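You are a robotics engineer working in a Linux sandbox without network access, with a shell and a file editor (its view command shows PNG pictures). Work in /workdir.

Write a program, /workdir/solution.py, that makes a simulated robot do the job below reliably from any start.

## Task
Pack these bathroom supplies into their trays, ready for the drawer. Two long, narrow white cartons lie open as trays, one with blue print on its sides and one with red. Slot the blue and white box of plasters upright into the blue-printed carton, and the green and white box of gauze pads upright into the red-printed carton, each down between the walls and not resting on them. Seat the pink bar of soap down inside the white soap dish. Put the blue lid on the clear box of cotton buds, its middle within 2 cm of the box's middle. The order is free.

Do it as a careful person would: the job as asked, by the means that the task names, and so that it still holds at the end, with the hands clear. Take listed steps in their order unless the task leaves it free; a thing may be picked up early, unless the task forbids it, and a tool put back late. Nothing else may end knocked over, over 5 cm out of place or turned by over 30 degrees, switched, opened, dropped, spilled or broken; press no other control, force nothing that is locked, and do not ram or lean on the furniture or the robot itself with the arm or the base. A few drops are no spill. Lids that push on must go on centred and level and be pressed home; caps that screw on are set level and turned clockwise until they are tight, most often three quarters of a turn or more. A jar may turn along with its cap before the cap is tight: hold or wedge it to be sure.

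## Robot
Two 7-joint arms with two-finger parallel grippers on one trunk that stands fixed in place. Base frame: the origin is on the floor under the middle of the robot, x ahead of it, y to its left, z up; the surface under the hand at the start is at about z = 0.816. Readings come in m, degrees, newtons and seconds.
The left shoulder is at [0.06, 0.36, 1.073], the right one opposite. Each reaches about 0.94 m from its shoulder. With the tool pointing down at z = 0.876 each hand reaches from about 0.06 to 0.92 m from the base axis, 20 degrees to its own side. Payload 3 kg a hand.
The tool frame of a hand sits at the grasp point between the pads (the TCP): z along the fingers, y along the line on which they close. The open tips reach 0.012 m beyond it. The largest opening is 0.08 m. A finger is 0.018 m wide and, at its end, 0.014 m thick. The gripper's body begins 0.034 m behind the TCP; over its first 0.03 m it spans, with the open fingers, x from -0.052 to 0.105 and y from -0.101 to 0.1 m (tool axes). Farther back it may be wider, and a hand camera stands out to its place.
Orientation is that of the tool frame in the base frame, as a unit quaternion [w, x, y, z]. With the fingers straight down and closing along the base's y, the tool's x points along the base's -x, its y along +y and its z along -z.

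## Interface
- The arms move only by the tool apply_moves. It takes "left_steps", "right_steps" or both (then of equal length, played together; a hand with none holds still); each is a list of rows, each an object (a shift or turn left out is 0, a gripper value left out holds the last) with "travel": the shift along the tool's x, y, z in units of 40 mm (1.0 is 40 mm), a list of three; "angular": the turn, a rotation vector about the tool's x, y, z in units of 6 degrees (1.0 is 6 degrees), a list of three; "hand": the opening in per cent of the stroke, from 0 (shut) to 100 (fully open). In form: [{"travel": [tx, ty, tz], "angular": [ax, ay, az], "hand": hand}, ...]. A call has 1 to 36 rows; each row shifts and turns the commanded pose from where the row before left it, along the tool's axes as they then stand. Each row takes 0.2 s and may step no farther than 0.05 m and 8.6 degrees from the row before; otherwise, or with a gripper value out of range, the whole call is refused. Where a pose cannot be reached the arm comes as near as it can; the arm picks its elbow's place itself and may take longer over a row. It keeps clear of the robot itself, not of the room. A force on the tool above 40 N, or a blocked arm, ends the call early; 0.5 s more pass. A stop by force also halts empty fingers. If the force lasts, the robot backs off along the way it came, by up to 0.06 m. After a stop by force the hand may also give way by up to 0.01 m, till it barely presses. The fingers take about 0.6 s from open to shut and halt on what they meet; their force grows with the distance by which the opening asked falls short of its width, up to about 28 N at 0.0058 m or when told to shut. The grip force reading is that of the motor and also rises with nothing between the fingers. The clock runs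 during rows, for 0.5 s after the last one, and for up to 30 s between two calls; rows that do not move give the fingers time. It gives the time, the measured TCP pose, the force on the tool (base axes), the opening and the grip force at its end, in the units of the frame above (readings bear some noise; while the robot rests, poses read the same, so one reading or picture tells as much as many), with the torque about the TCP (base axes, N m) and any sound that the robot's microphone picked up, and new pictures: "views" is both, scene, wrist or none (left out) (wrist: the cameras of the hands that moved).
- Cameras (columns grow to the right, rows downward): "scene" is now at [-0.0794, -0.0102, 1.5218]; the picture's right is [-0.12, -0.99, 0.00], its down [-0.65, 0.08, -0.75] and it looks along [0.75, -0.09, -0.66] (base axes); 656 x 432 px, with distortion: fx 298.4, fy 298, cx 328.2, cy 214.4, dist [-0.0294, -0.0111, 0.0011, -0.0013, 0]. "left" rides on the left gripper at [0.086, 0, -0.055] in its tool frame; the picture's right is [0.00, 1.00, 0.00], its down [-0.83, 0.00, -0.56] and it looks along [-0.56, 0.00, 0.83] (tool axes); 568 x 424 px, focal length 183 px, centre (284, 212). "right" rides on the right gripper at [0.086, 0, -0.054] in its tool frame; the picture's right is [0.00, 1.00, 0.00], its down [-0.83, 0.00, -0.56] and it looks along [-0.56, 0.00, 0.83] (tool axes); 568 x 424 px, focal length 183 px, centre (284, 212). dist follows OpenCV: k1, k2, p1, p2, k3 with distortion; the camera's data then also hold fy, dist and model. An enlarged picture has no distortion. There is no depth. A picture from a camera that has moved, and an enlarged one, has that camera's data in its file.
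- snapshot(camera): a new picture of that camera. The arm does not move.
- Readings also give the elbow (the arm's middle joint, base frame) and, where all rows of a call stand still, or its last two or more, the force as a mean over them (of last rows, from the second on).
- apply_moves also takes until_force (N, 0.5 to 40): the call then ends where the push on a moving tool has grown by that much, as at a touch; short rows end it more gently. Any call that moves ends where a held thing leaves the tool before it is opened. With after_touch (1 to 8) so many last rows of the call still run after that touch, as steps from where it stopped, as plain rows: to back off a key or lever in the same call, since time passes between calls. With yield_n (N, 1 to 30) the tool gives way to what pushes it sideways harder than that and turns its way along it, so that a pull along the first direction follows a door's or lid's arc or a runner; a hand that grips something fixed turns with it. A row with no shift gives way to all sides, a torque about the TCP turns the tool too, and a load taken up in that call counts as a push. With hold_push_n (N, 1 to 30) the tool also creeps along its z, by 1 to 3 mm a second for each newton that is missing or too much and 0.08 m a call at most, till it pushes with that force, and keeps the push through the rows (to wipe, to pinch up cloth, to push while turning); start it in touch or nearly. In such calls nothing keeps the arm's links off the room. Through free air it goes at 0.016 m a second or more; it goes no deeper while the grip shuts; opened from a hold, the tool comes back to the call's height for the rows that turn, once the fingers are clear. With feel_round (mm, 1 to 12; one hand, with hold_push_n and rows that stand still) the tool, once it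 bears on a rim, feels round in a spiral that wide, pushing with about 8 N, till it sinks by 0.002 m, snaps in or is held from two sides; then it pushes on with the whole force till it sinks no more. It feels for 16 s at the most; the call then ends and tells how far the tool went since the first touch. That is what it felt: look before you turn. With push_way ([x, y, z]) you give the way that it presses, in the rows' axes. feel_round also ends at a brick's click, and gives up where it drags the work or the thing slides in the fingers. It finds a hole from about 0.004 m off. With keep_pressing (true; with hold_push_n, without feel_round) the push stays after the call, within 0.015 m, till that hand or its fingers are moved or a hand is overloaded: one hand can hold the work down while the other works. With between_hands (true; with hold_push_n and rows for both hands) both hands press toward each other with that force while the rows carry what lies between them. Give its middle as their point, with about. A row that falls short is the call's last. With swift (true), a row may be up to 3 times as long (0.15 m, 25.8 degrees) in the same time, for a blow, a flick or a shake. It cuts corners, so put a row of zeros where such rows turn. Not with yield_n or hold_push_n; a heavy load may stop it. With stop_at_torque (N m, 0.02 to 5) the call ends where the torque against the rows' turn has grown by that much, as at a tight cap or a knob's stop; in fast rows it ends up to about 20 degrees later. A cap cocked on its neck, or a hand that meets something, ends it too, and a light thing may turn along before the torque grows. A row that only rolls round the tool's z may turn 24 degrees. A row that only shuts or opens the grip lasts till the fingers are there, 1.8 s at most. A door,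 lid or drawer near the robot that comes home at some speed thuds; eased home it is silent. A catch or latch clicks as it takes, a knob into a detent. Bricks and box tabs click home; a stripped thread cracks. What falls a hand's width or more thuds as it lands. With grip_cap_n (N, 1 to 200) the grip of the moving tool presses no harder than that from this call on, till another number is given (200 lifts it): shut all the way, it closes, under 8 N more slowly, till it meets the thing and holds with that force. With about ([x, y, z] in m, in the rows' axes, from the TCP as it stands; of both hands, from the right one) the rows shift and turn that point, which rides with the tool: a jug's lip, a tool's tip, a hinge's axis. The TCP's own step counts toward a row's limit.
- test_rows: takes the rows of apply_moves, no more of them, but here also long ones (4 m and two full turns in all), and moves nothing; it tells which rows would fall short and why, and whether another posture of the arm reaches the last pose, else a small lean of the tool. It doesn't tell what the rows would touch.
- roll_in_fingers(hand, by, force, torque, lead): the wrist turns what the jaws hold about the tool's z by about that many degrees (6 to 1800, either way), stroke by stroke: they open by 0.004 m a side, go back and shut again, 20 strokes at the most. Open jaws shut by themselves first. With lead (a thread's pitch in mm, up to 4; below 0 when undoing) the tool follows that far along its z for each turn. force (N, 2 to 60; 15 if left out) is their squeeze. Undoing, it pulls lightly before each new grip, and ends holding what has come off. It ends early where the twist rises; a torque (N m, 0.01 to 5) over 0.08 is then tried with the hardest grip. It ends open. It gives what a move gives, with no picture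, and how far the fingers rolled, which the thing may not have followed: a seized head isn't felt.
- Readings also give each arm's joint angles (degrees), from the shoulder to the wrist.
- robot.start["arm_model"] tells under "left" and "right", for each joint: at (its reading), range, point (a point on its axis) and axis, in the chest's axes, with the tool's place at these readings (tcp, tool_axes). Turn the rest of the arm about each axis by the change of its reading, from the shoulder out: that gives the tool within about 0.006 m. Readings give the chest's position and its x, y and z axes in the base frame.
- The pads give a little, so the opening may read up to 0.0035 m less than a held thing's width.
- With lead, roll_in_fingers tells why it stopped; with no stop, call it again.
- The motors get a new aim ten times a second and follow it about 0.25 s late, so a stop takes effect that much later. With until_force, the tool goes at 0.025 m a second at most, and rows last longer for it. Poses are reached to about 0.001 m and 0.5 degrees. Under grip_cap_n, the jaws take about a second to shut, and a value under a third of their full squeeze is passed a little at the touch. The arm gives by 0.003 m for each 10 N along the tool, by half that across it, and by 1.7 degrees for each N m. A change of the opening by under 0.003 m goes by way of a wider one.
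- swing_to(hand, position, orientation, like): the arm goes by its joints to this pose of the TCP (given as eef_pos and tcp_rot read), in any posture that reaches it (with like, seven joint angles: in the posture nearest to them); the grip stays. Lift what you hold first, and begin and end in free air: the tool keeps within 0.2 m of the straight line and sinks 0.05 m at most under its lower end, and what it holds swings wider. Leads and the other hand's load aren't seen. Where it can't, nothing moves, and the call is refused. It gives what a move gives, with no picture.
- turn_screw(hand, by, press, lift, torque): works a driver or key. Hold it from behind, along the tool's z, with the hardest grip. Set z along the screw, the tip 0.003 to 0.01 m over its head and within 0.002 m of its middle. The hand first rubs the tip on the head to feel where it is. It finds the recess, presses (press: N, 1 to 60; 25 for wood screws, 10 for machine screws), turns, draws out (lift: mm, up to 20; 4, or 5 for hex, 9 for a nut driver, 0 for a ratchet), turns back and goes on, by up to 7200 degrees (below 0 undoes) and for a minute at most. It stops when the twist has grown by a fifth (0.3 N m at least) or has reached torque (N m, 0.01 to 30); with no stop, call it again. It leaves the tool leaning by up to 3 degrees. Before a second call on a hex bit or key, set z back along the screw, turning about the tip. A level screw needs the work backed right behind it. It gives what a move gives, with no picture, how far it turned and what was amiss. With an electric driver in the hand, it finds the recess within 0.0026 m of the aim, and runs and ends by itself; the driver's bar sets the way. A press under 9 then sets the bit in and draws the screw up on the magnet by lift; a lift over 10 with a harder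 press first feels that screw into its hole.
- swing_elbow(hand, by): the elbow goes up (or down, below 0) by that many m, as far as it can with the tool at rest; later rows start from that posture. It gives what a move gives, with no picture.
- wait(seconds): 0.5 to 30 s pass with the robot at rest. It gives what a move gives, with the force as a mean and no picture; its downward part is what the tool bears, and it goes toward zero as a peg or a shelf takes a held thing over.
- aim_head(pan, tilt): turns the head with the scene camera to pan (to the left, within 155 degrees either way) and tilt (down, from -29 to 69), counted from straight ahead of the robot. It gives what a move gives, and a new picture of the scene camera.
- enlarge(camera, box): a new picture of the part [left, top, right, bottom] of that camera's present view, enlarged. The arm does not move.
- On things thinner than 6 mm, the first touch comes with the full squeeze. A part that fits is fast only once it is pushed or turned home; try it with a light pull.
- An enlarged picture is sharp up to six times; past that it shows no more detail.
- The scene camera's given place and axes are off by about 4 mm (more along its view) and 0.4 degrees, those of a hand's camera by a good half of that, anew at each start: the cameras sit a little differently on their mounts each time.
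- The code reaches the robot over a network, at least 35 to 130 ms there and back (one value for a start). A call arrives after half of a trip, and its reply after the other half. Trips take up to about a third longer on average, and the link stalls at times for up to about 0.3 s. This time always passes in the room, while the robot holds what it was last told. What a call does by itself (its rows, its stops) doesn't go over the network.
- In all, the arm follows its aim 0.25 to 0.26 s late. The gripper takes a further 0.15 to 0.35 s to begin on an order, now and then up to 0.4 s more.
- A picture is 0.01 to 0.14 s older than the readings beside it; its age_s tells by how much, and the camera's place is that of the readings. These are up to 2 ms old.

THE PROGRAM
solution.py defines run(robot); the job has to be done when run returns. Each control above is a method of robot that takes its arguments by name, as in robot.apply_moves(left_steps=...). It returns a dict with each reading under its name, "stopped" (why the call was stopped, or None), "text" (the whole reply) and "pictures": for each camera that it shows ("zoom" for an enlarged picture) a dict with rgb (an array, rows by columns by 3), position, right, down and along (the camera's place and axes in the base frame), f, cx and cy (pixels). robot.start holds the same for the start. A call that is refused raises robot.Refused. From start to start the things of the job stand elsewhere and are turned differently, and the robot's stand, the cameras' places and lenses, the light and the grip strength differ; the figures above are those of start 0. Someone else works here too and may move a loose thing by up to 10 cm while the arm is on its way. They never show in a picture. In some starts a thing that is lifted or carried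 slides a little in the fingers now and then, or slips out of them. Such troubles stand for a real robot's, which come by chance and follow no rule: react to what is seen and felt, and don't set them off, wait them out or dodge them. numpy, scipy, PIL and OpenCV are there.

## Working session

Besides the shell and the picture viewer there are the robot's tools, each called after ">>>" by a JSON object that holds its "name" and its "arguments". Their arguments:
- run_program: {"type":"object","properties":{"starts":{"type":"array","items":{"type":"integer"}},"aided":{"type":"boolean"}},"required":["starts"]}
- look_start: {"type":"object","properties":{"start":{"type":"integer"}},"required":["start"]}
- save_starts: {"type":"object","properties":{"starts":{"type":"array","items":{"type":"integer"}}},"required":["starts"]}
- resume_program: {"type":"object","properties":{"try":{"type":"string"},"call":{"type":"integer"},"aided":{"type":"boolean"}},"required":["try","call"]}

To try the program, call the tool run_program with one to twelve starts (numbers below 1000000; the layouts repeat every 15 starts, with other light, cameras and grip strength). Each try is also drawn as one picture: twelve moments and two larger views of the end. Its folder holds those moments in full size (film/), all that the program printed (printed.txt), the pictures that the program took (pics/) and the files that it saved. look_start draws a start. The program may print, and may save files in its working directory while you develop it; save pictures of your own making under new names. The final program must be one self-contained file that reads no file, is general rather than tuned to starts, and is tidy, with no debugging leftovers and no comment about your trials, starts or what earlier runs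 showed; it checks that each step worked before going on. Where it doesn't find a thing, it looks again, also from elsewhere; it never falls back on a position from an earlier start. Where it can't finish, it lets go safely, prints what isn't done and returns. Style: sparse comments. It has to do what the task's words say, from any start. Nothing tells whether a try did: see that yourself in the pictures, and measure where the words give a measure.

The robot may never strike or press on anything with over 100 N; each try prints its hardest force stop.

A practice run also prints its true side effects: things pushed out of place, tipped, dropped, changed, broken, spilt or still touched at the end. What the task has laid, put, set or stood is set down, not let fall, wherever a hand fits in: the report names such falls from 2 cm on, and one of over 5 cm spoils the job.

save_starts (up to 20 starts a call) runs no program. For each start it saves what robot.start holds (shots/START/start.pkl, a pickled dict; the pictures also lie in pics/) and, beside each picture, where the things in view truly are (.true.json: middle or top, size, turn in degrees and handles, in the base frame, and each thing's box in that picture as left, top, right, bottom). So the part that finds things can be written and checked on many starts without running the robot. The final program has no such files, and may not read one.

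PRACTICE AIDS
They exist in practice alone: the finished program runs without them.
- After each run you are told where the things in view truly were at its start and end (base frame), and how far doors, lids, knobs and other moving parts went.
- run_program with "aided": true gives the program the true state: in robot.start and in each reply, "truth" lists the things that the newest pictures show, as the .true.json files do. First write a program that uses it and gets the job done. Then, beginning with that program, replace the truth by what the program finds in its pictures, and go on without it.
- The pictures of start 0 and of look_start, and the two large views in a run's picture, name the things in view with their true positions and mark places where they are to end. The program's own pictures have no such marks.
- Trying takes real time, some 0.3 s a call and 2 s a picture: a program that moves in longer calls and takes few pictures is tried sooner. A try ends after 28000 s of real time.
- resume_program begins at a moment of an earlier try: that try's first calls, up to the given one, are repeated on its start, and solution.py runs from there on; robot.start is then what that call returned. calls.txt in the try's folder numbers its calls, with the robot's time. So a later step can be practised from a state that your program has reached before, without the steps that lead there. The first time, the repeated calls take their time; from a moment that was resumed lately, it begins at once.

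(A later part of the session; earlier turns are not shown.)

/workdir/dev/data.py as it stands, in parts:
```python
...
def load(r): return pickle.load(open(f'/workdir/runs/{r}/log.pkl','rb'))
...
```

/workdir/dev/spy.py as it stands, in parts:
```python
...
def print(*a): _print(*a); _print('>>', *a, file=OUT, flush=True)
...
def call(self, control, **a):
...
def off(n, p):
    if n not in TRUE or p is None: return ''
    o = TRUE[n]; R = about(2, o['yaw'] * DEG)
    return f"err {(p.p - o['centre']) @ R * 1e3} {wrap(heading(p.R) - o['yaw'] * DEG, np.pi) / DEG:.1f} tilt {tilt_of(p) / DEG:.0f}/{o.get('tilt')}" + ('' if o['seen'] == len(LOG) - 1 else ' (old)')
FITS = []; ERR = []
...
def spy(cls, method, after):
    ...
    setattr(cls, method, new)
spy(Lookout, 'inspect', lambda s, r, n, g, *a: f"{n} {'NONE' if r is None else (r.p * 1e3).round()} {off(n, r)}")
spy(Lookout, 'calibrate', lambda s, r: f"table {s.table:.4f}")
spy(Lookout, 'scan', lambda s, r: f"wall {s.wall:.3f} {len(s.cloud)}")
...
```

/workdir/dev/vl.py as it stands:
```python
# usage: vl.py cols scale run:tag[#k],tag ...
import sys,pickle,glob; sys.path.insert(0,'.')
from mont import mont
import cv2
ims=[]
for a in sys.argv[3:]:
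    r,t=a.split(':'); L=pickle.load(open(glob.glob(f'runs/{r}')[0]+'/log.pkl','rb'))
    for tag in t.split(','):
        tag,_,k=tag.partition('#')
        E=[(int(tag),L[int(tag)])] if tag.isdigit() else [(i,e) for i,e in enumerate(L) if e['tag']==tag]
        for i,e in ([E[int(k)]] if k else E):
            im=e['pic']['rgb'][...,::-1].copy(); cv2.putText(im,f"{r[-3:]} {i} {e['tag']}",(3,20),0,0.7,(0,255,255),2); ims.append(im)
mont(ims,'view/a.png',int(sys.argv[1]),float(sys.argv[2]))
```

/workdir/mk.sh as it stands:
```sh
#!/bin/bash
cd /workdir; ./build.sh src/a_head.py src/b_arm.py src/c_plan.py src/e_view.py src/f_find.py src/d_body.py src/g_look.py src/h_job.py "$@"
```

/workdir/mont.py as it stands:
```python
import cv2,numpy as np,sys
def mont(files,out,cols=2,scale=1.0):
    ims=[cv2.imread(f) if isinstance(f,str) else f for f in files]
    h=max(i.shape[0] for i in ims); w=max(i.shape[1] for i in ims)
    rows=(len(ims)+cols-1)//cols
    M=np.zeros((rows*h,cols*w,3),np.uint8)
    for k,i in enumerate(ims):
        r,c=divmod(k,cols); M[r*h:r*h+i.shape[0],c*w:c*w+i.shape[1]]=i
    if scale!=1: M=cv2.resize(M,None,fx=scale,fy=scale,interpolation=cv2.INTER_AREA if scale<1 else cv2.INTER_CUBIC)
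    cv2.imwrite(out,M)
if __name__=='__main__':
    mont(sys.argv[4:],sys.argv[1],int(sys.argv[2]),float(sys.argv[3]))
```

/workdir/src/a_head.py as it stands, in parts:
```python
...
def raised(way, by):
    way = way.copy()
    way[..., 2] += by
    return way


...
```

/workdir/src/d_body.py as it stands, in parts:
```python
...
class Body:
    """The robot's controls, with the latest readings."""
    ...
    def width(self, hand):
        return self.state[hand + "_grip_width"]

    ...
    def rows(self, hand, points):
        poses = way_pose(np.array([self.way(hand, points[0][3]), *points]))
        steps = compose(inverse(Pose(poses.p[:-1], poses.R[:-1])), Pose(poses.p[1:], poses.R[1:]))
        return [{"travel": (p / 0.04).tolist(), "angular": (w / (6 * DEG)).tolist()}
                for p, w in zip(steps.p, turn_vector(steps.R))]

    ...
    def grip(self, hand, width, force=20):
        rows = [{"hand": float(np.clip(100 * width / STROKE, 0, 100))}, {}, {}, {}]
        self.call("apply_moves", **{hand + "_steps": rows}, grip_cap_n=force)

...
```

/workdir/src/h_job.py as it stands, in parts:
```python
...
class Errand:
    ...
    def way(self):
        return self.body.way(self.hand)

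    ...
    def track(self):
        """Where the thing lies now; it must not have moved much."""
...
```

```bash
cd /workdir && python3 - <<'EOF'
s=open('dev/spy.py').read()
s=s.replace("""{off(n, r)}")
spy(Lookout, 'calibrate'""","""{off(n, r)} best {max(f.score for f in FITS):.2f} |")
spy(Lookout, 'calibrate'""")
open('dev/spy.py','w').write(s)
EOF
cat > dev/sum.sh <<'EOF'
#!/bin/bash
# usage: sum.sh run-prefix
for d in $(ls -dv /workdir/runs/$1_*); do echo "== $(basename $d)"; grep -E "MOVED|STOP|failed|NONE|UNDONE|NOT DONE|END|False|Trace|Error|>> [A-Z]" $d/out.txt | grep -vE "at (release|lower|withdraw) (soap|lid)" | cut -c1-170; done
EOF
chmod +x dev/sum.sh; ./mk.sh dev/spy.py
```

```text
1460 solution.py
```

>>> {"name": "run_program", "arguments": {"starts": [0,1,2,3,4,5,6,7], "aided": true}}

```text
start 0: the program ran to its end; ended at 388 s after 227 calls; force stops 0; side effects: none; picture: runs/020_start0/film.png
truly, at the start (base frame, m): box of plasters middle [0.396, 0.207, 0.868], turned 69.0 degrees; toothpaste box top [0.47, 0.08, 0.819], turned -90.0 degrees; box of gauze pads middle [0.378, 0.081, 0.868], turned -14.0 degrees; toothpaste box top [0.47, -0.2, 0.819], turned -90.0 degrees; bar of soap middle [0.676, -0.086, 0.831], turned -107.0 degrees; soap dish top [0.824, -0.117, 0.826], turned -63.0 degrees; cotton bud box lid middle [0.325, -0.273, 0.822], turned -90.0 degrees; cotton bud box middle [0.36, -0.08, 0.829], turned -90.0 degrees; toothbrush button middle [0.735, -0.23, 0.906], slid to -0.0 (shut 0.0, open 0.002); electric toothbrush middle [0.75, -0.23, 0.923], turned -90.0 degrees; toothbrush middle [0.58, 0.15, 0.824], turned -95.0 degrees; hairbrush middle [0.596, -0.36, 0.836], turned -96.0 degrees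; toothbrush middle [0.65, 0.16, 0.824], turned -86.0 degrees; toothpaste box middle [0.47, 0.08, 0.835], turned -90.0 degrees; toothpaste box middle [0.47, -0.2, 0.835], turned -90.0 degrees; tumbler middle [0.78, 0.23, 0.862], turned -90.0 degrees
truly, at the end (base frame, m): box of plasters middle [0.469, 0.079, 0.871], turned 90.0 degrees; toothpaste box top [0.47, 0.08, 0.819], turned -90.0 degrees; box of gauze pads middle [0.471, -0.197, 0.871], turned -89.0 degrees; toothpaste box top [0.47, -0.2, 0.819], turned -90.0 degrees; bar of soap middle [0.827, -0.118, 0.84], turned 120.0 degrees; soap dish top [0.824, -0.118, 0.826], turned -63.0 degrees; cotton bud box lid middle [0.364, -0.074, 0.84], turned -89.0 degrees; cotton bud box middle [0.363, -0.075, 0.829], turned -89.0 degrees
truly, parts that move: toothbrush button slides from 0 (shut) to 2 (open) mm: -0 at the start, -0 to -0 on the way, -0 at the end; hair dryer switch slides from 0 (shut) to 16 (open) mm: 0 at the start, 0 to 0 on the way, 0 at the end; top supply drawer slides from 0 (shut) to 400 (open) mm: 0 at the start, 0 to 0 on the way, 0 at the end
soap -> dish: done
lid -> bud box: done
gauze -> red carton: done
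plasters -> blue carton: done

start 1: the program ran to its end; ended at 332 s after 197 calls; force stops 0; side effects: none; picture: runs/020_start1/film.png
truly, at the start (base frame, m): box of plasters middle [0.423, 0.169, 0.868], turned 42.0 degrees; toothpaste box top [0.52, -0.02, 0.819], turned -90.0 degrees; box of gauze pads middle [0.428, -0.017, 0.868], turned 146.0 degrees; toothpaste box top [0.52, -0.3, 0.819], turned -90.0 degrees; bar of soap middle [0.754, -0.221, 0.831], turned 160.0 degrees; soap dish top [0.891, -0.189, 0.826], turned 4.0 degrees; cotton bud box lid middle [0.408, -0.505, 0.822], turned -90.0 degrees; cotton bud box middle [0.431, -0.167, 0.829], turned -69.0 degrees; toothpaste box middle [0.52, -0.3, 0.835], turned -90.0 degrees; hairbrush middle [0.646, -0.46, 0.836], turned -96.0 degrees; toothbrush middle [0.63, 0.05, 0.824], turned -95.0 degrees; toothbrush button middle [0.785, -0.33, 0.906], slid to -0.0 (shut 0.0, open 0.002); toothpaste box middle [0.52, -0.02, 0.835], turned -90.0 degrees; electric toothbrush middle [0.8, -0.33, 0.923], turned -90.0 degrees; toothbrush middle [0.7, 0.06, 0.824], turned -86.0 degrees; comb middle [0.64, -0.2, 0.818], turned -83.0 degrees
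truly, at the end (base frame, m): box of plasters middle [0.52, -0.019, 0.871], turned 90.0 degrees; toothpaste box top [0.52, -0.02, 0.819], turned -90.0 degrees; box of gauze pads middle [0.519, -0.296, 0.871], turned 90.0 degrees; toothpaste box top [0.52, -0.3, 0.819], turned -90.0 degrees; bar of soap middle [0.893, -0.187, 0.84], turned -176.0 degrees; soap dish top [0.891, -0.189, 0.826], turned 4.0 degrees; cotton bud box lid middle [0.433, -0.163, 0.84], turned -68.0 degrees; cotton bud box middle [0.432, -0.164, 0.829], turned -68.0 degrees
truly, parts that move: toothbrush button slides from 0 (shut) to 2 (open) mm: -0 at the start, -0 to -0 on the way, -0 at the end; top supply drawer slides from 0 (shut) to 400 (open) mm: 0 at the start, 0 to 0 on the way, 0 at the end
soap -> dish: done
lid -> bud box: done
gauze -> red carton: done
plasters -> blue carton: done

start 2: the program ran to its end; ended at 341 s after 197 calls; force stops 0; side effects: none; picture: runs/020_start2/film.png
truly, at the start (base frame, m): box of plasters middle [0.373, 0.126, 0.868], turned -129.0 degrees; toothpaste box top [0.462, -0.039, 0.819], turned 102.0 degrees; box of gauze pads middle [0.345, -0.013, 0.868], turned -160.0 degrees; toothpaste box top [0.47, -0.3, 0.819], turned -90.0 degrees; bar of soap middle [0.68, -0.24, 0.831], turned 78.0 degrees; soap dish top [0.848, -0.206, 0.826], turned 146.0 degrees; cotton bud box lid middle [0.451, -0.461, 0.822], turned -90.0 degrees; cotton bud box middle [0.36, -0.18, 0.829], turned -90.0 degrees; toothbrush middle [0.65, 0.06, 0.824], turned -86.0 degrees; toothbrush middle [0.58, 0.05, 0.824], turned -95.0 degrees; tumbler middle [0.78, 0.13, 0.862], turned -90.0 degrees; toothpaste box middle [0.47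, -0.3, 0.835], turned -90.0 degrees; toothbrush pot middle [0.82, 0.0, 0.866], turned -90.0 degrees; hairbrush middle [0.596, -0.46, 0.836], turned -96.0 degrees; toothpaste box middle [0.462, -0.039, 0.835], turned 102.0 degrees; electric toothbrush middle [0.75, -0.33, 0.923], turned -90.0 degrees
truly, at the end (base frame, m): box of plasters middle [0.46, -0.037, 0.871], turned -78.0 degrees; toothpaste box top [0.462, -0.039, 0.819], turned 102.0 degrees; box of gauze pads middle [0.47, -0.301, 0.871], turned 90.0 degrees; toothpaste box top [0.47, -0.3, 0.819], turned -90.0 degrees; bar of soap middle [0.849, -0.204, 0.84], turned 145.0 degrees; soap dish top [0.848, -0.206, 0.826], turned 146.0 degrees; cotton bud box lid middle [0.36, -0.182, 0.84], turned 90.0 degrees; cotton bud box middle [0.36, -0.182, 0.829], turned -91.0 degrees; hairbrush middle [0.596, -0.46, 0.836], turned -96.0 degrees
truly, parts that move: hair dryer switch slides from 0 (shut) to 16 (open) mm: 0 at the start, 0 to 0 on the way, 0 at the end; top supply drawer slides from 0 (shut) to 400 (open) mm: 0 at the start, 0 to 0 on the way, 0 at the end; toothbrush button slides from 0 (shut) to 2 (open) mm: -0 at the start, -0 to -0 on the way, -0 at the end
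soap -> dish: done
lid -> bud box: done
gauze -> red carton: done
plasters -> blue carton: done

start 3: the program ran to its end; ended at 553 s after 314 calls; force stops 0; side effects: plaster box on the floor; picture: runs/020_start3/film.png
truly, at the start (base frame, m): box of plasters middle [0.43, 0.152, 0.868], turned -167.0 degrees; toothpaste box top [0.52, 0.03, 0.819], turned -90.0 degrees; box of gauze pads middle [0.4, 0.05, 0.868], turned -90.0 degrees; toothpaste box top [0.52, -0.25, 0.819], turned -90.0 degrees; bar of soap middle [0.729, -0.119, 0.831], turned 119.0 degrees; soap dish top [0.882, -0.078, 0.826], turned -103.0 degrees; cotton bud box lid middle [0.539, -0.405, 0.822], turned -90.0 degrees; cotton bud box middle [0.399, -0.134, 0.829], turned 4.0 degrees; toothbrush middle [0.7, 0.11, 0.824], turned -86.0 degrees; toothbrush middle [0.63, 0.1, 0.824], turned -95.0 degrees; tumbler middle [0.83, 0.18, 0.862], turned -90.0 degrees; toothpaste box middle [0.52, -0.25, 0.835], turned -90.0 degrees; toothbrush pot middle [0.87, 0.05, 0.866], turned -90.0 degrees; toothpaste box middle [0.52, 0.03, 0.835], turned -90.0 degrees; cotton bud middle [0.399, -0.155, 0.822], turned 4.0 degrees; cotton bud middle [0.4, -0.149, 0.822], turned 4.0 degrees
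truly, at the end (base frame, m): box of plasters middle [0.52, 0.03, 0.871], turned -91.0 degrees; toothpaste box top [0.52, 0.03, 0.819], turned -90.0 degrees; box of gauze pads middle [0.294, 0.522, 0.013], turned 37.0 degrees; toothpaste box top [0.52, -0.25, 0.819], turned -90.0 degrees; bar of soap middle [0.883, -0.079, 0.84], turned 84.0 degrees; soap dish top [0.882, -0.078, 0.826], turned -103.0 degrees; cotton bud box lid middle [0.395, -0.131, 0.84], turned -176.0 degrees; cotton bud box middle [0.395, -0.132, 0.829], turned 4.0 degrees
truly, parts that move: toothbrush button slides from 0 (shut) to 2 (open) mm: -0 at the start, -0 to -0 on the way, -0 at the end; top supply drawer slides from 0 (shut) to 400 (open) mm: 0 at the start, 0 to 0 on the way, 0 at the end; hair dryer switch slides from 0 (shut) to 16 (open) mm: 0 at the start, 0 to 0 on the way, 0 at the end; top toiletry drawer slides from 0 (shut) to 400 (open) mm: 0 at the start, 0 to 0 on the way, -0 at the end; wipes pack lid turns from 0 (shut) to 125 (open) degrees: -0 at the start, -0 to -0 on the way, -0 at the end
The gauze: the grip is off its mark.
The gauze: the grip is off its mark.
The gauze: the grip is off its mark.
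The gauze: the grip is off its mark.
The gauze: the right hand did not arrive (stopped in row 9 (right hand): the held thing left the tool; the commanded pose is now the measured one).
soap -> dish: done
lid -> bud box: done
gauze -> red carton: NOT DONE
plasters -> blue carton: done

start 4: the program ran to its end; ended at 340 s after 200 calls; force stops 0; side effects: none; picture: runs/020_start4/film.png
truly, at the start (base frame, m): box of plasters middle [0.375, 0.229, 0.868], turned -18.0 degrees; toothpaste box top [0.47, 0.08, 0.819], turned -90.0 degrees; box of gauze pads middle [0.35, 0.1, 0.868], turned -90.0 degrees; toothpaste box top [0.47, -0.2, 0.819], turned -90.0 degrees; bar of soap middle [0.719, 0.085, 0.831], turned 80.0 degrees; soap dish top [0.827, -0.123, 0.826], turned 126.0 degrees; cotton bud box lid middle [0.353, -0.194, 0.822], turned -90.0 degrees; cotton bud box middle [0.377, -0.067, 0.829], turned 45.0 degrees; toothpaste box middle [0.47, -0.2, 0.835], turned -90.0 degrees; comb middle [0.59, -0.1, 0.818], turned -83.0 degrees; cotton bud middle [0.391, -0.083, 0.822], turned 45.0 degrees; cotton bud middle [0.388, -0.078, 0.822], turned 45.0 degrees; cotton bud middle [0.384, -0.072, 0.822], turned 45.0 degrees; cotton bud middle [0.377, -0.07, 0.822], turned 45.0 degrees; cotton bud middle [0.374, -0.064, 0.822], turned 45.0 degrees; cotton bud middle [0.371, -0.058, 0.822], turned 45.0 degrees
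truly, at the end (base frame, m): box of plasters middle [0.47, 0.083, 0.871], turned -89.0 degrees; toothpaste box top [0.47, 0.08, 0.819], turned -90.0 degrees; box of gauze pads middle [0.469, -0.2, 0.871], turned -90.0 degrees; toothpaste box top [0.47, -0.2, 0.819], turned -90.0 degrees; bar of soap middle [0.826, -0.119, 0.84], turned -53.0 degrees; soap dish top [0.827, -0.123, 0.826], turned 126.0 degrees; cotton bud box lid middle [0.382, -0.065, 0.84], turned -135.0 degrees; cotton bud box middle [0.381, -0.065, 0.829], turned 45.0 degrees
truly, parts that move: hair dryer switch slides from 0 (shut) to 16 (open) mm: 0 at the start, 0 to 0 on the way, 0 at the end; top supply drawer slides from 0 (shut) to 400 (open) mm: 0 at the start, 0 to 0 on the way, 0 at the end; toothbrush button slides from 0 (shut) to 2 (open) mm: -0 at the start, -0 to -0 on the way, -0 at the end
soap -> dish: done
lid -> bud box: done
gauze -> red carton: done
plasters -> blue carton: done

start 5: the program ran to its end; ended at 437 s after 264 calls; force stops 0; side effects: none; picture: runs/020_start5/film.png
truly, at the start (base frame, m): box of plasters middle [0.384, 0.158, 0.868], turned -155.0 degrees; toothpaste box top [0.47, 0.03, 0.819], turned -90.0 degrees; box of gauze pads middle [0.347, 0.066, 0.868], turned 128.0 degrees; toothpaste box top [0.47, -0.25, 0.819], turned -90.0 degrees; bar of soap middle [0.697, -0.191, 0.831], turned -86.0 degrees; soap dish top [0.824, -0.159, 0.826], turned -172.0 degrees; cotton bud box lid middle [0.464, -0.489, 0.822], turned -90.0 degrees; cotton bud box middle [0.35, -0.113, 0.829], turned -14.0 degrees; toothbrush middle [0.65, 0.11, 0.824], turned -86.0 degrees; toothbrush middle [0.58, 0.1, 0.824], turned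 -95.0 degrees; tumbler middle [0.78, 0.18, 0.862], turned -90.0 degrees; toothbrush pot middle [0.82, 0.05, 0.866], turned -90.0 degrees; toothpaste box middle [0.47, -0.25, 0.835], turned -90.0 degrees; toothpaste box middle [0.47, 0.03, 0.835], turned -90.0 degrees; lid middle [0.97, 0.12, 1.017], turned -100.0 degrees; toothbrush button middle [0.735, -0.28, 0.906], slid to -0.0 (shut 0.0, open 0.002)
truly, at the end (base frame, m): box of plasters middle [0.469, 0.032, 0.871], turned -90.0 degrees; toothpaste box top [0.47, 0.03, 0.819], turned -90.0 degrees; box of gauze pads middle [0.47, -0.25, 0.871], turned 91.0 degrees; toothpaste box top [0.47, -0.25, 0.819], turned -90.0 degrees; bar of soap middle [0.82, -0.16, 0.84], turned 10.0 degrees; soap dish top [0.824, -0.159, 0.826], turned -172.0 degrees; cotton bud box lid middle [0.353, -0.111, 0.84], turned -15.0 degrees; cotton bud box middle [0.353, -0.111, 0.829], turned -15.0 degrees
truly, parts that move: toothbrush button slides from 0 (shut) to 2 (open) mm: -0 at the start, -0 to -0 on the way, -0 at the end; hair dryer switch slides from 0 (shut) to 16 (open) mm: 0 at the start, 0 to 0 on the way, 0 at the end; top supply drawer slides from 0 (shut) to 400 (open) mm: 0 at the start, 0 to 0 on the way, 0 at the end; top toiletry drawer slides from 0 (shut) to 400 (open) mm: 0 at the start, 0 to 0 on the way, 0 at the end
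The lid: the right hand did not arrive (stopped in row 21 (right hand): the held thing left the tool; the commanded pose is now the measured one).
The gauze: the left hand did not arrive (stopped in row 13 (left hand): the held thing left the tool; the commanded pose is now the measured one).
soap -> dish: done
lid -> bud box: done
gauze -> red carton: done
plasters -> blue carton: done

start 6: the program ran to its end; ended at 409 s after 217 calls; force stops 0; side effects: none; picture: runs/020_start6/film.png
truly, at the start (base frame, m): box of plasters middle [0.393, 0.258, 0.868], turned -170.0 degrees; toothpaste box top [0.457, 0.131, 0.819], turned -78.0 degrees; box of gauze pads middle [0.35, 0.15, 0.868], turned -90.0 degrees; toothpaste box top [0.47, -0.15, 0.819], turned -90.0 degrees; bar of soap middle [0.708, 0.015, 0.831], turned 9.0 degrees; soap dish top [0.866, -0.1, 0.826], turned 97.0 degrees; cotton bud box lid middle [0.318, -0.231, 0.822], turned -90.0 degrees; cotton bud box middle [0.369, -0.046, 0.829], turned 68.0 degrees; toothpaste box middle [0.47, -0.15, 0.835], turned -90.0 degrees; toothbrush button middle [0.735, -0.18, 0.906], slid to -0.0 (shut 0.0, open 0.002); electric toothbrush middle [0.75, -0.18, 0.923], turned -90.0 degrees; comb middle [0.59, -0.05, 0.818], turned -83.0 degrees; hairbrush middle [0.596, -0.31, 0.836], turned -96.0 degrees; cotton bud middle [0.388, -0.055, 0.822], turned 68.0 degrees; cotton bud middle [0.383, -0.052, 0.822], turned 68.0 degrees; cotton bud middle [0.377, -0.048, 0.822], turned 68.0 degrees
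truly, at the end (base frame, m): box of plasters middle [0.456, 0.13, 0.871], turned 101.0 degrees; toothpaste box top [0.457, 0.131, 0.819], turned -78.0 degrees; box of gauze pads middle [0.469, -0.149, 0.871], turned -90.0 degrees; toothpaste box top [0.47, -0.15, 0.819], turned -90.0 degrees; bar of soap middle [0.875, -0.103, 0.84], turned -75.0 degrees; soap dish top [0.866, -0.1, 0.826], turned 97.0 degrees; cotton bud box lid middle [0.371, -0.047, 0.84], turned -112.0 degrees; cotton bud box middle [0.369, -0.046, 0.829], turned 68.0 degrees; small plastic bowl middle [0.625, -0.665, 0.852], turned -90.0 degrees
truly, parts that move: toothbrush button slides from 0 (shut) to 2 (open) mm: -0 at the start, -0 to -0 on the way, -0 at the end; hair dryer switch slides from 0 (shut) to 16 (open) mm: 0 at the start, 0 to 0 on the way, 0 at the end; top supply drawer slides from 0 (shut) to 400 (open) mm: 0 at the start, 0 to 0 on the way, 0 at the end
The lid: it is not where it was.
soap -> dish: NOT DONE
lid -> bud box: done
gauze -> red carton: done
plasters -> blue carton: done

start 7: the program ran to its end; ended at 362 s after 194 calls; force stops 0; side effects: none; picture: runs/020_start7/film.png
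truly, at the start (base frame, m): box of plasters middle [0.434, 0.234, 0.868], turned 137.0 degrees; toothpaste box top [0.516, 0.091, 0.819], turned -56.0 degrees; box of gauze pads middle [0.389, 0.083, 0.868], turned 9.0 degrees; toothpaste box top [0.52, -0.2, 0.819], turned -90.0 degrees; bar of soap middle [0.725, -0.159, 0.831], turned -77.0 degrees; soap dish top [0.892, -0.126, 0.826], turned 66.0 degrees; cotton bud box lid middle [0.499, -0.397, 0.822], turned -90.0 degrees; cotton bud box middle [0.41, -0.08, 0.829], turned -90.0 degrees; toothpaste box middle [0.516, 0.091, 0.835], turned -56.0 degrees; toothpaste box middle [0.52, -0.2, 0.835], turned -90.0 degrees; toothbrush middle [0.63, 0.15, 0.824], turned -95.0 degrees; hairbrush middle [0.646, -0.36, 0.836], turned -96.0 degrees; toothbrush middle [0.7, 0.16, 0.824], turned -86.0 degrees; electric toothbrush middle [0.8, -0.23, 0.923], turned -90.0 degrees; cotton bud middle [0.433, -0.08, 0.822], turned -90.0 degrees; comb middle [0.64, -0.1, 0.818], turned -83.0 degrees
truly, at the end (base frame, m): box of plasters middle [0.511, 0.099, 0.871], turned 123.0 degrees; toothpaste box top [0.516, 0.091, 0.819], turned -56.0 degrees; box of gauze pads middle [0.519, -0.198, 0.871], turned -90.0 degrees; toothpaste box top [0.52, -0.2, 0.819], turned -90.0 degrees; bar of soap middle [0.9, -0.126, 0.84], turned 72.0 degrees; soap dish top [0.892, -0.126, 0.826], turned 66.0 degrees; cotton bud box lid middle [0.413, -0.077, 0.84], turned -90.0 degrees; cotton bud box middle [0.412, -0.078, 0.829], turned -90.0 degrees
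truly, parts that move: hair dryer switch slides from 0 (shut) to 16 (open) mm: 0 at the start, 0 to 0 on the way, 0 at the end; top supply drawer slides from 0 (shut) to 400 (open) mm: 0 at the start, 0 to 0 on the way, 0 at the end; toothbrush button slides from 0 (shut) to 2 (open) mm: -0 at the start, -0 to -0 on the way, -0 at the end
soap -> dish: NOT DONE
lid -> bud box: done
gauze -> red carton: done
plasters -> blue carton: done
```

```bash
cd /workdir; dev/sum.sh 020; grep -E "gauze" -A0 runs/020_start3/out.txt | head -3; grep -A14 "PLAN gauze" runs/020_start3/out.txt | tail -32 | cut -c1-150
```

```text
== 020_start0
  verify #48 c99 soap UNDONE t 153.2 
END t 388.0 cpu 62 pics 92 calls 227
== 020_start1
END t 332.0 cpu 55 pics 83 calls 197
== 020_start2
END t 341.1 cpu 54 pics 83 calls 197
== 020_start3
  pick failed #59 call 134: the grip is off its mark ['0.27/0.96']
>> The gauze: the grip is off its mark.
  verify #62 c147 gauze UNDONE t 244.9 
  pick failed #65 call 156: the grip is off its mark ['0.27/0.96']
>> The gauze: the grip is off its mark.
  verify #68 c169 gauze UNDONE t 290.8 
  pick failed #71 call 178: the grip is off its mark ['0.28/0.97']
>> The gauze: the grip is off its mark.
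  verify #74 c191 gauze UNDONE t 335.6 
  pick failed #77 call 200: the grip is off its mark ['0.27/0.96']
>> The gauze: the grip is off its mark.
  verify #80 c213 gauze UNDONE t 380.6 
   STOP carry gauze call 225 stopped in row 9 (right hand): the held thing left the tool; the commanded pose is now the measured one
>> The gauze: the right hand did not arrive (stopped in row 9 (right hand): the held thing left the tool; the commanded pose is now the measured one).
   MOVED gauze [0.307, 0.501, 0.043] 35.0 -> [0.294, 0.522, 0.013] 37.0 90 at release gauze 407.0
  inspect #85 c232 gauze NONE  best 0.34 | 0.12/1.00 0.34/1.00
  inspect #98 c255 gauze NONE  best 0.57 | 0.42/1.00 0.45/1.00
  inspect #103 c267 gauze NONE  best 0.57 | 0.57/1.00 0.44/1.00
  inspect #105 c271 gauze NONE  best 0.57 | 0.53/1.00 0.45/1.00
  inspect #107 c275 gauze NONE  best 0.57 | 0.55/1.00 0.43/1.00
  verify #107 c275 gauze UNDONE t 484.6 
>> gauze -> red carton: NOT DONE
END t 552.8 cpu 87 pics 122 calls 314
== 020_start4
END t 339.5 cpu 57 pics 83 calls 200
== 020_start5
   STOP carry lid call 111 stopped in row 21 (right hand): the held thing left the tool; the commanded pose is now the measured one
>> The lid: the right hand did not arrive (stopped in row 21 (right hand): the held thing left the tool; the commanded pose is now the measured one).
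  inspect #53 c118 lid NONE  best 0.11 | 0.11/1.00 0.08/1.00
  verify #62 c131 lid UNDONE t 199.6 
   STOP carry gauze call 171 stopped in row 13 (left hand): the held thing left the tool; the commanded pose is now the measured one
>> The gauze: the left hand did not arrive (stopped in row 13 (left hand): the held thing left the tool; the commanded pose is now the measured one).
  inspect #75 c178 gauze NONE  best 0.27 | 0.25/1.00 0.06/1.00
  verify #84 c191 gauze UNDONE t 310.9 
END t 436.7 cpu 71 pics 111 calls 264
== 020_start6
  verify #48 c99 soap UNDONE t 155.6 
  plan #48 c99 PLAN soap NONE 
   MOVED lid [0.318, -0.231, 0.822] -90.0 -> [0.349, -0.275, 0.822] -96.0 0 at pick lid 173.3
  track failed #49 call 104: it is not where it was ['0.03/1.00']
  pick failed #49 call 104: it is not where it was ['0.03/1.00']
>> The lid: it is not where it was.
  verify #52 c114 lid UNDONE t 191.0 
  plan #52 c114 PLAN soap NONE 
  plan #60 c141 PLAN soap NONE 
  plan #69 c168 PLAN soap NONE 
  lower #75 c184 False miss [ 1.3 -0.1 33.4] 
  lower #77 c189 False miss [ 0.8  0.7 33.2] 
  plan #82 c205 PLAN soap NONE 
  plan #84 c210 PLAN soap NONE 
  plan #87 c216 PLAN soap NONE 
>> soap -> dish: NOT DONE
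END t 408.5 cpu 90 pics 88 calls 217
== 020_start7
  verify #48 c100 soap UNDONE t 161.6 
  plan #48 c100 PLAN soap NONE 
  plan #56 c126 PLAN soap NONE 
  plan #65 c154 PLAN soap NONE 
  plan #74 c182 PLAN soap NONE 
  plan #77 c189 PLAN soap NONE 
  plan #79 c193 PLAN soap NONE 
>> soap -> dish: NOT DONE
END t 362.0 cpu 83 pics 80 calls 194
  inspect #21 c35 gauze [400.  50. 869.] err [0.  0.2 0.5] 0.1 tilt 0/0 best 0.86 | 0.86/1.00 0.85/1.00
--
  plan #56 c125 PLAN gauze right cost 0.6 gap 33 grasp [-0.2  0.   0. ] tilt [0. 0.] 
  verify #68 c169 gauze UNDONE t 290.8 
  plan #68 c169 PLAN gauze right cost 0.6 gap 33 grasp [0. 0. 0.] tilt [0. 0.] 
  track #69 c173 err [ 0.4 -1.   0.5] 0.3 tilt 0/0 0.81/1.00
  track #70 c175 err [ 0.6 -0.9  0.5] 0.4 tilt 0/0 0.77/1.00
  pick failed #71 call 178: the grip is off its mark ['0.28/0.97']
>> The gauze: the grip is off its mark.
  inspect #73 c188 gauze [399.  51. 869.] err [-0.2  0.2  0.5] 0.1 tilt 0/0 best 0.86 | 0.85/1.00 0.85/1.00
  inspect #74 c191 red carton [ 519. -249.  835.] err [-1.2 -1.3  0. ] 0.4 tilt 0/0 best 0.64 | 0.57/1.00 0.55/1.00
  verify #74 c191 gauze UNDONE t 335.6 
  plan #74 c191 PLAN gauze right cost 0.6 gap 33 grasp [0. 0. 0.] tilt [0. 0.] 
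  track #75 c195 err [ 0.8 -0.7  0.5] 0.1 tilt 0/0 0.81/1.00
  track #76 c197 err [ 0.9 -0.8  0.5] 0.2 tilt 0/0 0.77/1.00
  pick failed #77 call 200: the grip is off its mark ['0.27/0.96']
>> The gauze: the grip is off its mark.
  inspect #79 c210 gauze [399.  51. 869.] err [-0.   0.1  0.5] 0.2 tilt 0/0 best 0.86 | 0.86/1.00 0.86/1.00
  inspect #80 c213 red carton [ 519. -249.  835.] err [-1.3 -1.1  0. ] 0.4 tilt 0/0 best 0.64 | 0.55/1.00 0.55/1.00
  verify #80 c213 gauze UNDONE t 380.6 
  plan #80 c213 PLAN gauze right cost 0.6 gap 33 grasp [0.3 0.  0. ] tilt [0. 0.] 
  track #81 c217 err [ 0.9 -0.9  0.5] 0.1 tilt 0/0 0.81/1.00
  track #82 c219 err [ 0.8 -1.   0.5] 0.3 tilt 0/0 0.76/1.00
  pick #83 c223 w 0.0253 t 402.1 0.32/0.97
  check_hold #84 c224 err [-1.3  0.4 -0.2] 0.2 tilt 0/0 held [-0.1  0.  31.5] 0.93/0.83 0.94/0.83
   STOP carry gauze call 225 stopped in row 9 (right hand): the held thing left the tool; the commanded pose is now the measured one
>> The gauze: the right hand did not arrive (stopped in row 9 (right hand): the held thing left the tool; the commanded pose is now the measured one).
   MOVED gauze [0.307, 0.501, 0.043] 35.0 -> [0.294, 0.522, 0.013] 37.0 90 at release gauze 407.0
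  inspect #85 c232 gauze NONE  best 0.34 | 0.12/1.00 0.34/1.00
  inspect #98 c255 gauze NONE  best 0.57 | 0.42/1.00 0.45/1.00
  inspect #103 c267 gauze NONE  best 0.57 | 0.57/1.00 0.44/1.00
  inspect #105 c271 gauze NONE  best 0.57 | 0.53/1.00 0.45/1.00
  inspect #107 c275 gauze NONE  best 0.57 | 0.55/1.00 0.43/1.00
  verify #107 c275 gauze UNDONE t 484.6 
  plan #107 c275 PLAN plasters left cost 0.5 gap 50 grasp [0.2 0.  0. ] tilt [0. 0.] 
```

View /workdir/runs/020_start3/film.png

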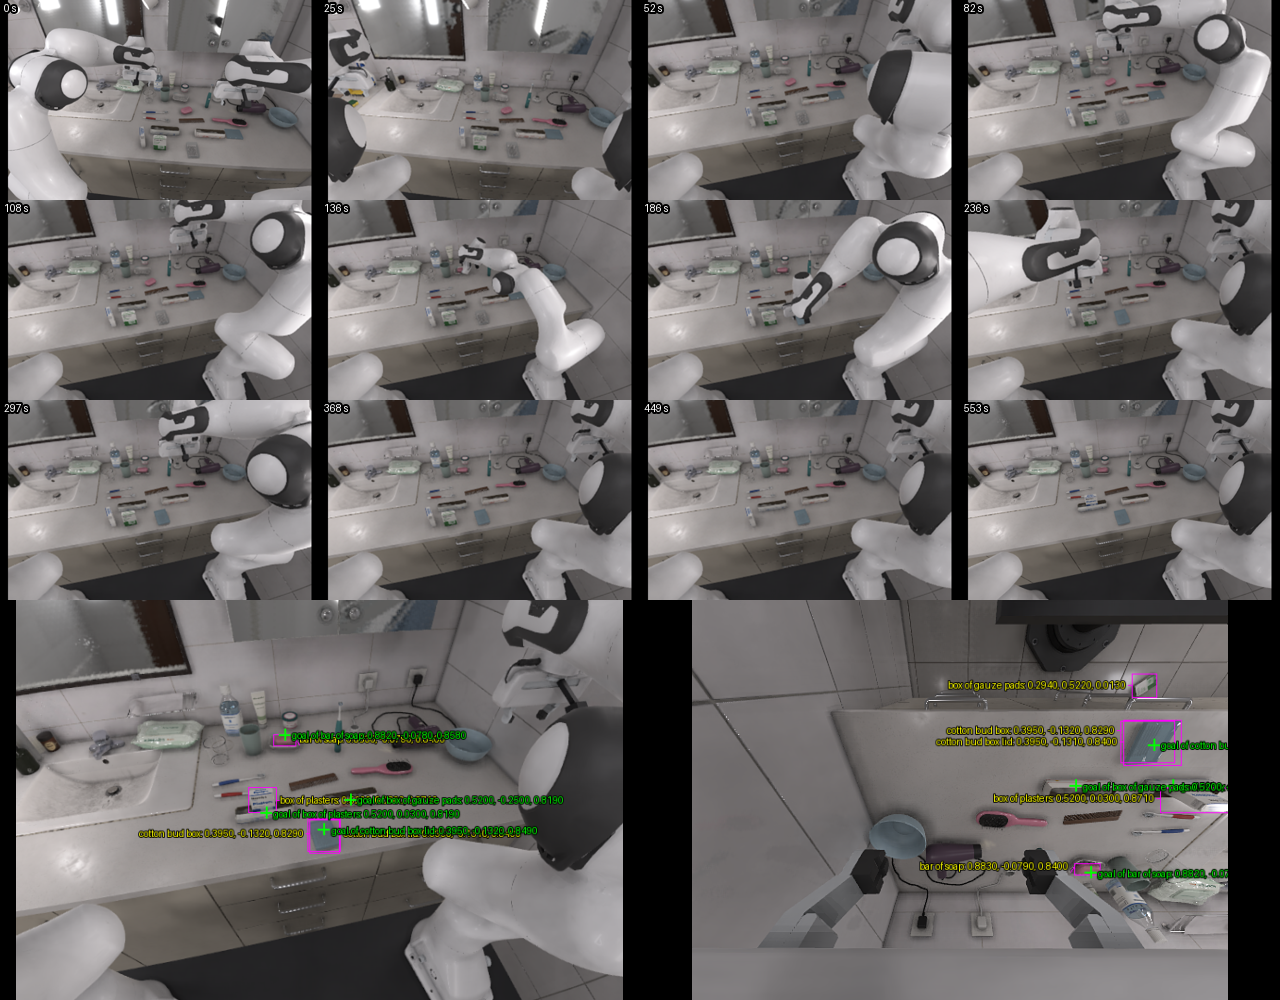

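```bash
cd /workdir && grep -B3 -A9 "STOP carry" runs/020_start5/out.txt | cut -c1-150; for s in 0 6 7; do grep -B6 "soap UNDONE" runs/020_start$s/out.txt | cut -c1-150; done; grep -B5 -A6 "lower #75" runs/020_start6/out.txt | cut -c1-150; python3 dev/vl.py 4 0.6 "020_start3:58,59,83,84,85" "020_start5:52,53,74,75" "020_start6:46,47,75"
```

```text
  track #50 c105 err [-0.5 -0.5  0.1] 0.0 tilt 0/0 0.80/1.00
  pick #51 c109 w 0.0704 t 167.6 0.79/0.77
  check_hold #52 c110 err [-0.3  0.2 -0.4] 0.2 tilt 0/1 held [-1.6  0.   9. ] 0.79/0.75 0.79/0.75
   STOP carry lid call 111 stopped in row 21 (right hand): the held thing left the tool; the commanded pose is now the measured one
>> The lid: the right hand did not arrive (stopped in row 21 (right hand): the held thing left the tool; the commanded pose is now the measured one).
  inspect #53 c118 lid NONE  best 0.11 | 0.11/1.00 0.08/1.00
  inspect #61 c129 lid [ 372. -280.  822.] err [-0.8 -0.   0.1] -0.2 tilt 0/0 best 0.81 | 0.80/1.00 0.79/1.00
  inspect #62 c131 bud box [ 352. -112.  829.] err [1.6 1.7 0.1] -0.6 tilt 0/0 best 0.82 | 0.59/1.00 0.62/1.00
  verify #62 c131 lid UNDONE t 199.6 
  plan #62 c131 PLAN lid left cost 2.5 gap 21 grasp [-8.9  0.   0. ] tilt [0. 0.] 
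  track #63 c136 err [0.7 0.  0.1] -0.3 tilt 0/0 0.81/1.00
  track #64 c138 err [1.  0.1 0.1] -0.3 tilt 0/0 0.80/1.00
  pick #65 c142 w 0.0705 t 221.7 0.78/0.72
--
  track #72 c165 err [ 0.1 -0.5  0.6] 0.3 tilt 0/0 0.82/1.00
  pick #73 c169 w 0.0255 t 273.9 0.74/0.78
  check_hold #74 c170 err [ 0.1 -0.1 -0.7] 0.5 tilt 0/0 held [-1.3  0.  31.5] 0.95/0.78 0.95/0.78
   STOP carry gauze call 171 stopped in row 13 (left hand): the held thing left the tool; the commanded pose is now the measured one
>> The gauze: the left hand did not arrive (stopped in row 13 (left hand): the held thing left the tool; the commanded pose is now the measured one).
  inspect #75 c178 gauze NONE  best 0.27 | 0.25/1.00 0.06/1.00
  inspect #83 c189 gauze [378. -26. 869.] err [1.  0.1 0.6] -0.4 tilt 0/0 best 0.83 | 0.83/1.00 0.82/1.00
  inspect #84 c191 red carton [ 469. -248.  835.] err [-2.1 -1.2  0.1] 0.4 tilt 0/0 best 0.67 | 0.60/1.00 0.58/1.00
  verify #84 c191 gauze UNDONE t 310.9 
  plan #84 c191 PLAN gauze left cost 0.5 gap 50 grasp [0.1 0.  0. ] tilt [0. 0.] 
  track #85 c196 err [ 0.2 -0.6  0.6] -0.4 tilt 0/0 0.83/1.00
  track #86 c198 err [ 0.3 -0.7  0.6] -0.3 tilt 0/0 0.82/1.00
  pick #87 c202 w 0.0253 t 333.5 0.69/0.81
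  check_hold #44 c85 err [-1.6  0.7 -1. ] 0.9 tilt 12/12 held [-0.3 -0.7  8.8] 0.63/0.64 0.66/0.64
  check_home #45 c86  0.89/0.50
  lower #45 c88 True miss [ 1.2 -0.1  0.3] 
   MOVED soap [0.825, -0.116, 0.858] 116.0 -> [0.829, -0.112, 0.84] 116.0 0 at release soap 135.4
  inspect #47 c97 soap [ 826. -115.  847.] err [-1.   3.9  6.5] 1.6 tilt 2/0 best 0.69 | 0.26/1.00 0.69/1.00
  inspect #48 c99 dish [ 824. -118.  828.] err [ 0.9 -0.2  0.4] 0.1 tilt 0/0 best 0.93 | 0.42/0.76 0.45/0.76
  verify #48 c99 soap UNDONE t 153.2 
  check_hold #44 c85 err [-2.   1.9 -2.5] 0.8 tilt 17/23 held [ 3.5 -0.8  8.8] 0.56/0.69 0.64/0.69
  check_home #45 c86  0.82/0.36
  lower #45 c88 True miss [-0.2  0.2 -0.3] 
   MOVED soap [0.864, -0.101, 0.865] -84.0 -> [0.875, -0.103, 0.84] -75.0 4 at release soap 137.6
  inspect #47 c97 soap [ 866. -106.  851.] err [ 0.6 -9.3 10.9] 0.8 tilt 9/4 best 0.62 | 0.26/1.00 0.62/1.00
  inspect #48 c99 dish [866. -99. 828.] err [ 0.7 -0.1 -0.1] 0.5 tilt 0/0 best 0.94 | 0.49/0.76 0.36/0.58
  verify #48 c99 soap UNDONE t 155.6 
  check_hold #44 c86 err [-1.4  0.  -1.1] -0.7 tilt 16/16 held [1.3 0.  6.7] 0.71/0.53 0.73/0.53
  check_home #45 c87  0.85/0.36
  lower #45 c89 True miss [-0.4  0.6  0.4] 
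   MOVED soap [0.889, -0.123, 0.863] 66.0 -> [0.9, -0.126, 0.84] 72.0 11 at release soap 142.9
  inspect #47 c98 soap [ 890. -127.  849.] err [-3.5  8.9  8.7] -5.4 tilt 11/11 best 0.68 | 0.24/1.00 0.68/1.00
  inspect #48 c100 dish [ 890. -125.  828.] err [0.5 2.5 0. ] 0.2 tilt 0/0 best 0.95 | 0.45/0.76 0.38/0.54
  verify #48 c100 soap UNDONE t 161.6 
  track #71 c174 err [-1.  -0.4  0.4] -0.7 tilt 0/0 0.83/1.00
  pick #72 c178 w 0.0254 t 333.9 0.62/0.91
  check_hold #73 c179 err [ 0.5  0.4 -1.3] -0.5 tilt 0/0 held [ 0.1  0.  31.5] 0.94/0.78 0.95/0.78
  check_hold #74 c181 err [ 2.3 -0.  -1.4] 1.6 tilt 0/0 held [-1.2  0.2 32.2] 0.57/0.78 0.71/0.78
  check_home #75 c182  0.90/0.34
  lower #75 c184 False miss [ 1.3 -0.1 33.4] 
  check_hold #76 c186 err [ 2.7  0.6 -1.2] 1.0 tilt 0/1 held [-1.2  0.2 32.2] 0.65/0.78 0.65/0.78
  check_home #77 c187  0.84/0.34
  lower #77 c189 False miss [ 0.8  0.7 33.2] 
  check_hold #78 c191 err [ 2.1  0.2 -1.9] 1.5 tilt 0/1 held [-1.2  0.2 32.2] 0.67/0.78 0.67/0.78
  check_home #79 c192  0.84/0.34
  lower #79 c194 True miss [-1.5  0.7 -1.1] 
```

View /workdir/view/a.png

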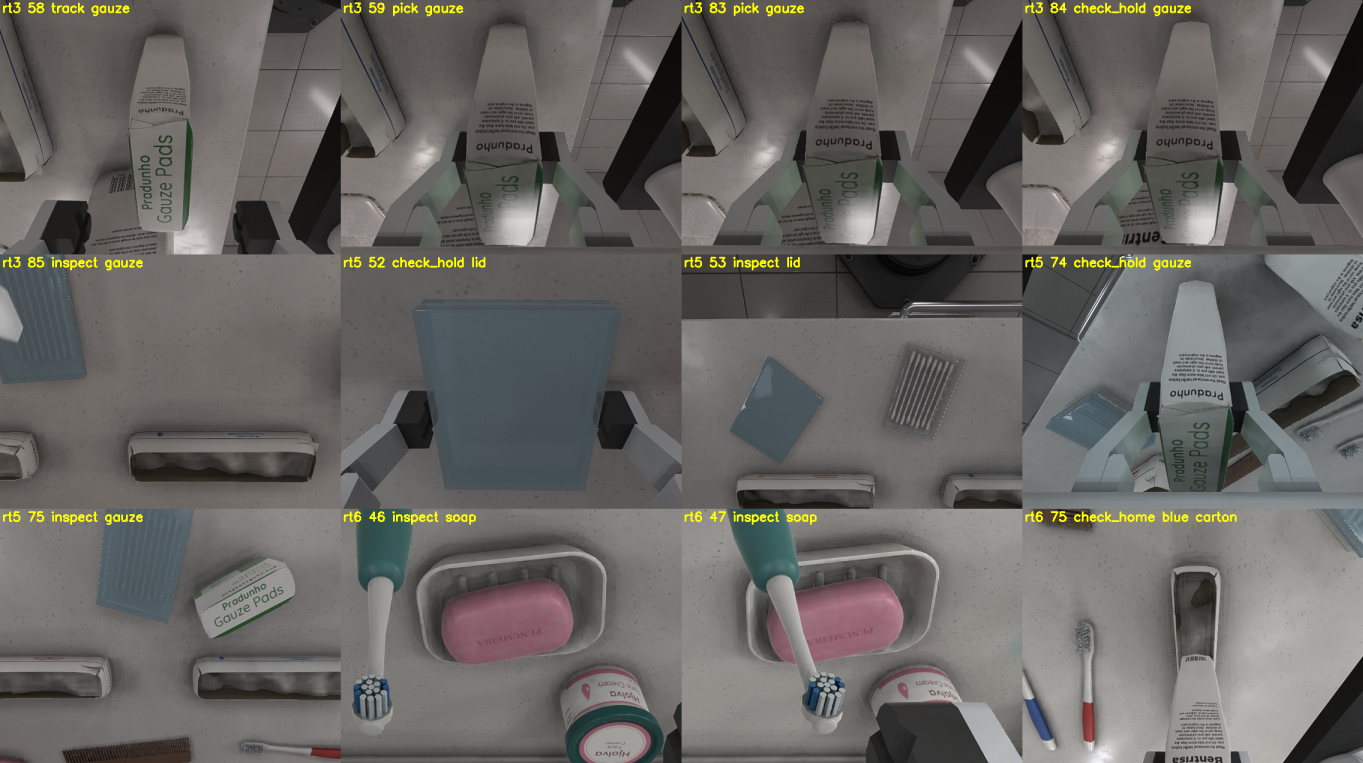

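```bash
cd /workdir && sed -n 222,230p runs/020_start3/calls.txt; cat > solution.py <<'EOF'
def run(robot):
    s=robot.start
    print([l for l in s['text'].split('\n') if l.startswith(('time','right_eef','right_force','right_grip','right_finger','stopped','sound','heard')) or 'sound' in l or 'thud' in l])
    for k in range(3):
        r=robot.snapshot(camera='scene')
        print(r['time'],[(o['name'], o.get('centre'), o.get('yaw'), o.get('tilt')) for o in r['truth'] if 'gauze' in o['name']])
        robot.wait(seconds=0.5)
EOF
```

```text
222 400.3 s enlarge
223 402.1 s apply_moves
224 402.1 s enlarge
225 405.2 s apply_moves
226 407.0 s apply_moves
227 409.0 s apply_moves
228 411.2 s apply_moves
229 413.4 s apply_moves
230 416.2 s swing_to
```

>>> {"name": "resume_program", "arguments": {"try": "020_start3", "call": 225, "aided": true}}

```text
start 3: the program crashed; ended at 401 s after 1 calls; force stops 0; side effects: plaster box on the floor; picture: runs/021_start3/film.png
truly, at the start (base frame, m): box of plasters middle [0.43, 0.152, 0.868], turned -167.0 degrees; toothpaste box top [0.52, 0.03, 0.819], turned -90.0 degrees; box of gauze pads middle [0.4, 0.05, 0.868], turned -90.0 degrees; toothpaste box top [0.52, -0.25, 0.819], turned -90.0 degrees; bar of soap middle [0.729, -0.119, 0.831], turned 119.0 degrees; soap dish top [0.882, -0.078, 0.826], turned -103.0 degrees; cotton bud box lid middle [0.539, -0.405, 0.822], turned -90.0 degrees; cotton bud box middle [0.399, -0.134, 0.829], turned 4.0 degrees; toothbrush middle [0.7, 0.11, 0.824], turned -86.0 degrees; toothbrush middle [0.63, 0.1, 0.824], turned -95.0 degrees; tumbler middle [0.83, 0.18, 0.862], turned -90.0 degrees; toothpaste box middle [0.52, -0.25, 0.835], turned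 -90.0 degrees; toothbrush pot middle [0.87, 0.05, 0.866], turned -90.0 degrees; toothpaste box middle [0.52, 0.03, 0.835], turned -90.0 degrees; cotton bud middle [0.399, -0.155, 0.822], turned 4.0 degrees; cotton bud middle [0.4, -0.149, 0.822], turned 4.0 degrees
truly, at the end (base frame, m): box of plasters middle [0.43, 0.152, 0.868], turned -167.0 degrees; toothpaste box top [0.52, 0.03, 0.819], turned -90.0 degrees; toothpaste box top [0.52, -0.25, 0.819], turned -90.0 degrees; bar of soap middle [0.879, -0.08, 0.84], turned 84.0 degrees; soap dish top [0.882, -0.078, 0.826], turned -103.0 degrees; cotton bud box lid middle [0.393, -0.129, 0.84], turned -175.0 degrees; cotton bud box middle [0.394, -0.131, 0.829], turned 5.0 degrees; cotton bud middle [0.392, -0.108, 0.822], turned 4.0 degrees; cotton bud middle [0.391, -0.114, 0.822], turned 4.0 degrees; cotton bud middle [0.395, -0.121, 0.822], turned 4.0 degrees; cotton bud middle [0.394, -0.127, 0.822], turned 4.0 degrees; cotton bud middle [0.393, -0.133, 0.822], turned 5.0 degrees; cotton bud middle [0.396, -0.14, 0.822], turned 5.0 degrees; cotton bud middle [0.395, -0.146, 0.822], turned 5.0 degrees; cotton bud middle [0.394, -0.153, 0.822], turned 5.0 degrees; toothpaste box middle [0.52, 0.03, 0.835], turned -90.0 degrees
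truly, parts that move: toothbrush button slides from 0 (shut) to 2 (open) mm: -0 at the start, -0 to -0 on the way, -0 at the end; top supply drawer slides from 0 (shut) to 400 (open) mm: 0 at the start, 0 to 0 on the way, 0 at the end; hair dryer switch slides from 0 (shut) to 16 (open) mm: 0 at the start, 0 to 0 on the way, 0 at the end
['time: 401.2', 'right_eef_pos: [0.4497, -0.0752, 0.9558]', 'right_force: [0.5, 0.4, 0.3]', 'right_grip_width: 0.0031', 'right_finger_force: 0.0', 'heard: thud, thud', 'stopped in row 12 (right hand): the held thing left the tool; the commanded pose is now the measured one']
Traceback (most recent call last):
  File "solution.py", line 6, in run
    print(r['time'],[(o['name'], o.get('centre'), o.get('yaw'), o.get('tilt')) for o in r['truth'] if 'gauze' in o['name']])
          ~^^^^^^^^
KeyError: 'time'
```

```bash
cd /workdir && cat > dev/x3.py <<'EOF'

import pickle
np.set_printoptions(precision=1, suppress=True, linewidth=200)
CAP = 15
def run(robot):
    room = pickle.load(open('/workdir/runs/020_start3/room.pkl', 'rb'))
    now = dict(robot.start); robot.start = room['start']
    b = Body(robot); b.state.update(now); hand = 'right'
    def truth(cam=hand):
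        return [(o['centre'], o['yaw'], o.get('tilt')) for o in b.call('snapshot', camera=cam)['truth'] if 'gauze' in o['name'] and 'centre' in o]
    b.grip(hand, 0, CAP)
    w = b.way(hand); path = b.track(hand, [raised(w, 0.044), raised(w, 0.044) + [0.12, -0.3, 0, 0, 0, 0]], 0.02)
    for p in path:
        r = b.call('apply_moves', right_steps=b.rows(hand, [p]))
        print(r['time'], b.way(hand)[:3] * 1e3, b.width(hand), r['right_finger_force'], truth(), r['stopped'], [l for l in r['text'].split('\n') if 'heard' in l])
        if r['stopped']: break
    b.call('wait', seconds=1); print(truth(), truth('scene'))
EOF
./mk.sh dev/x3.py
```

```text
1397 solution.py
```

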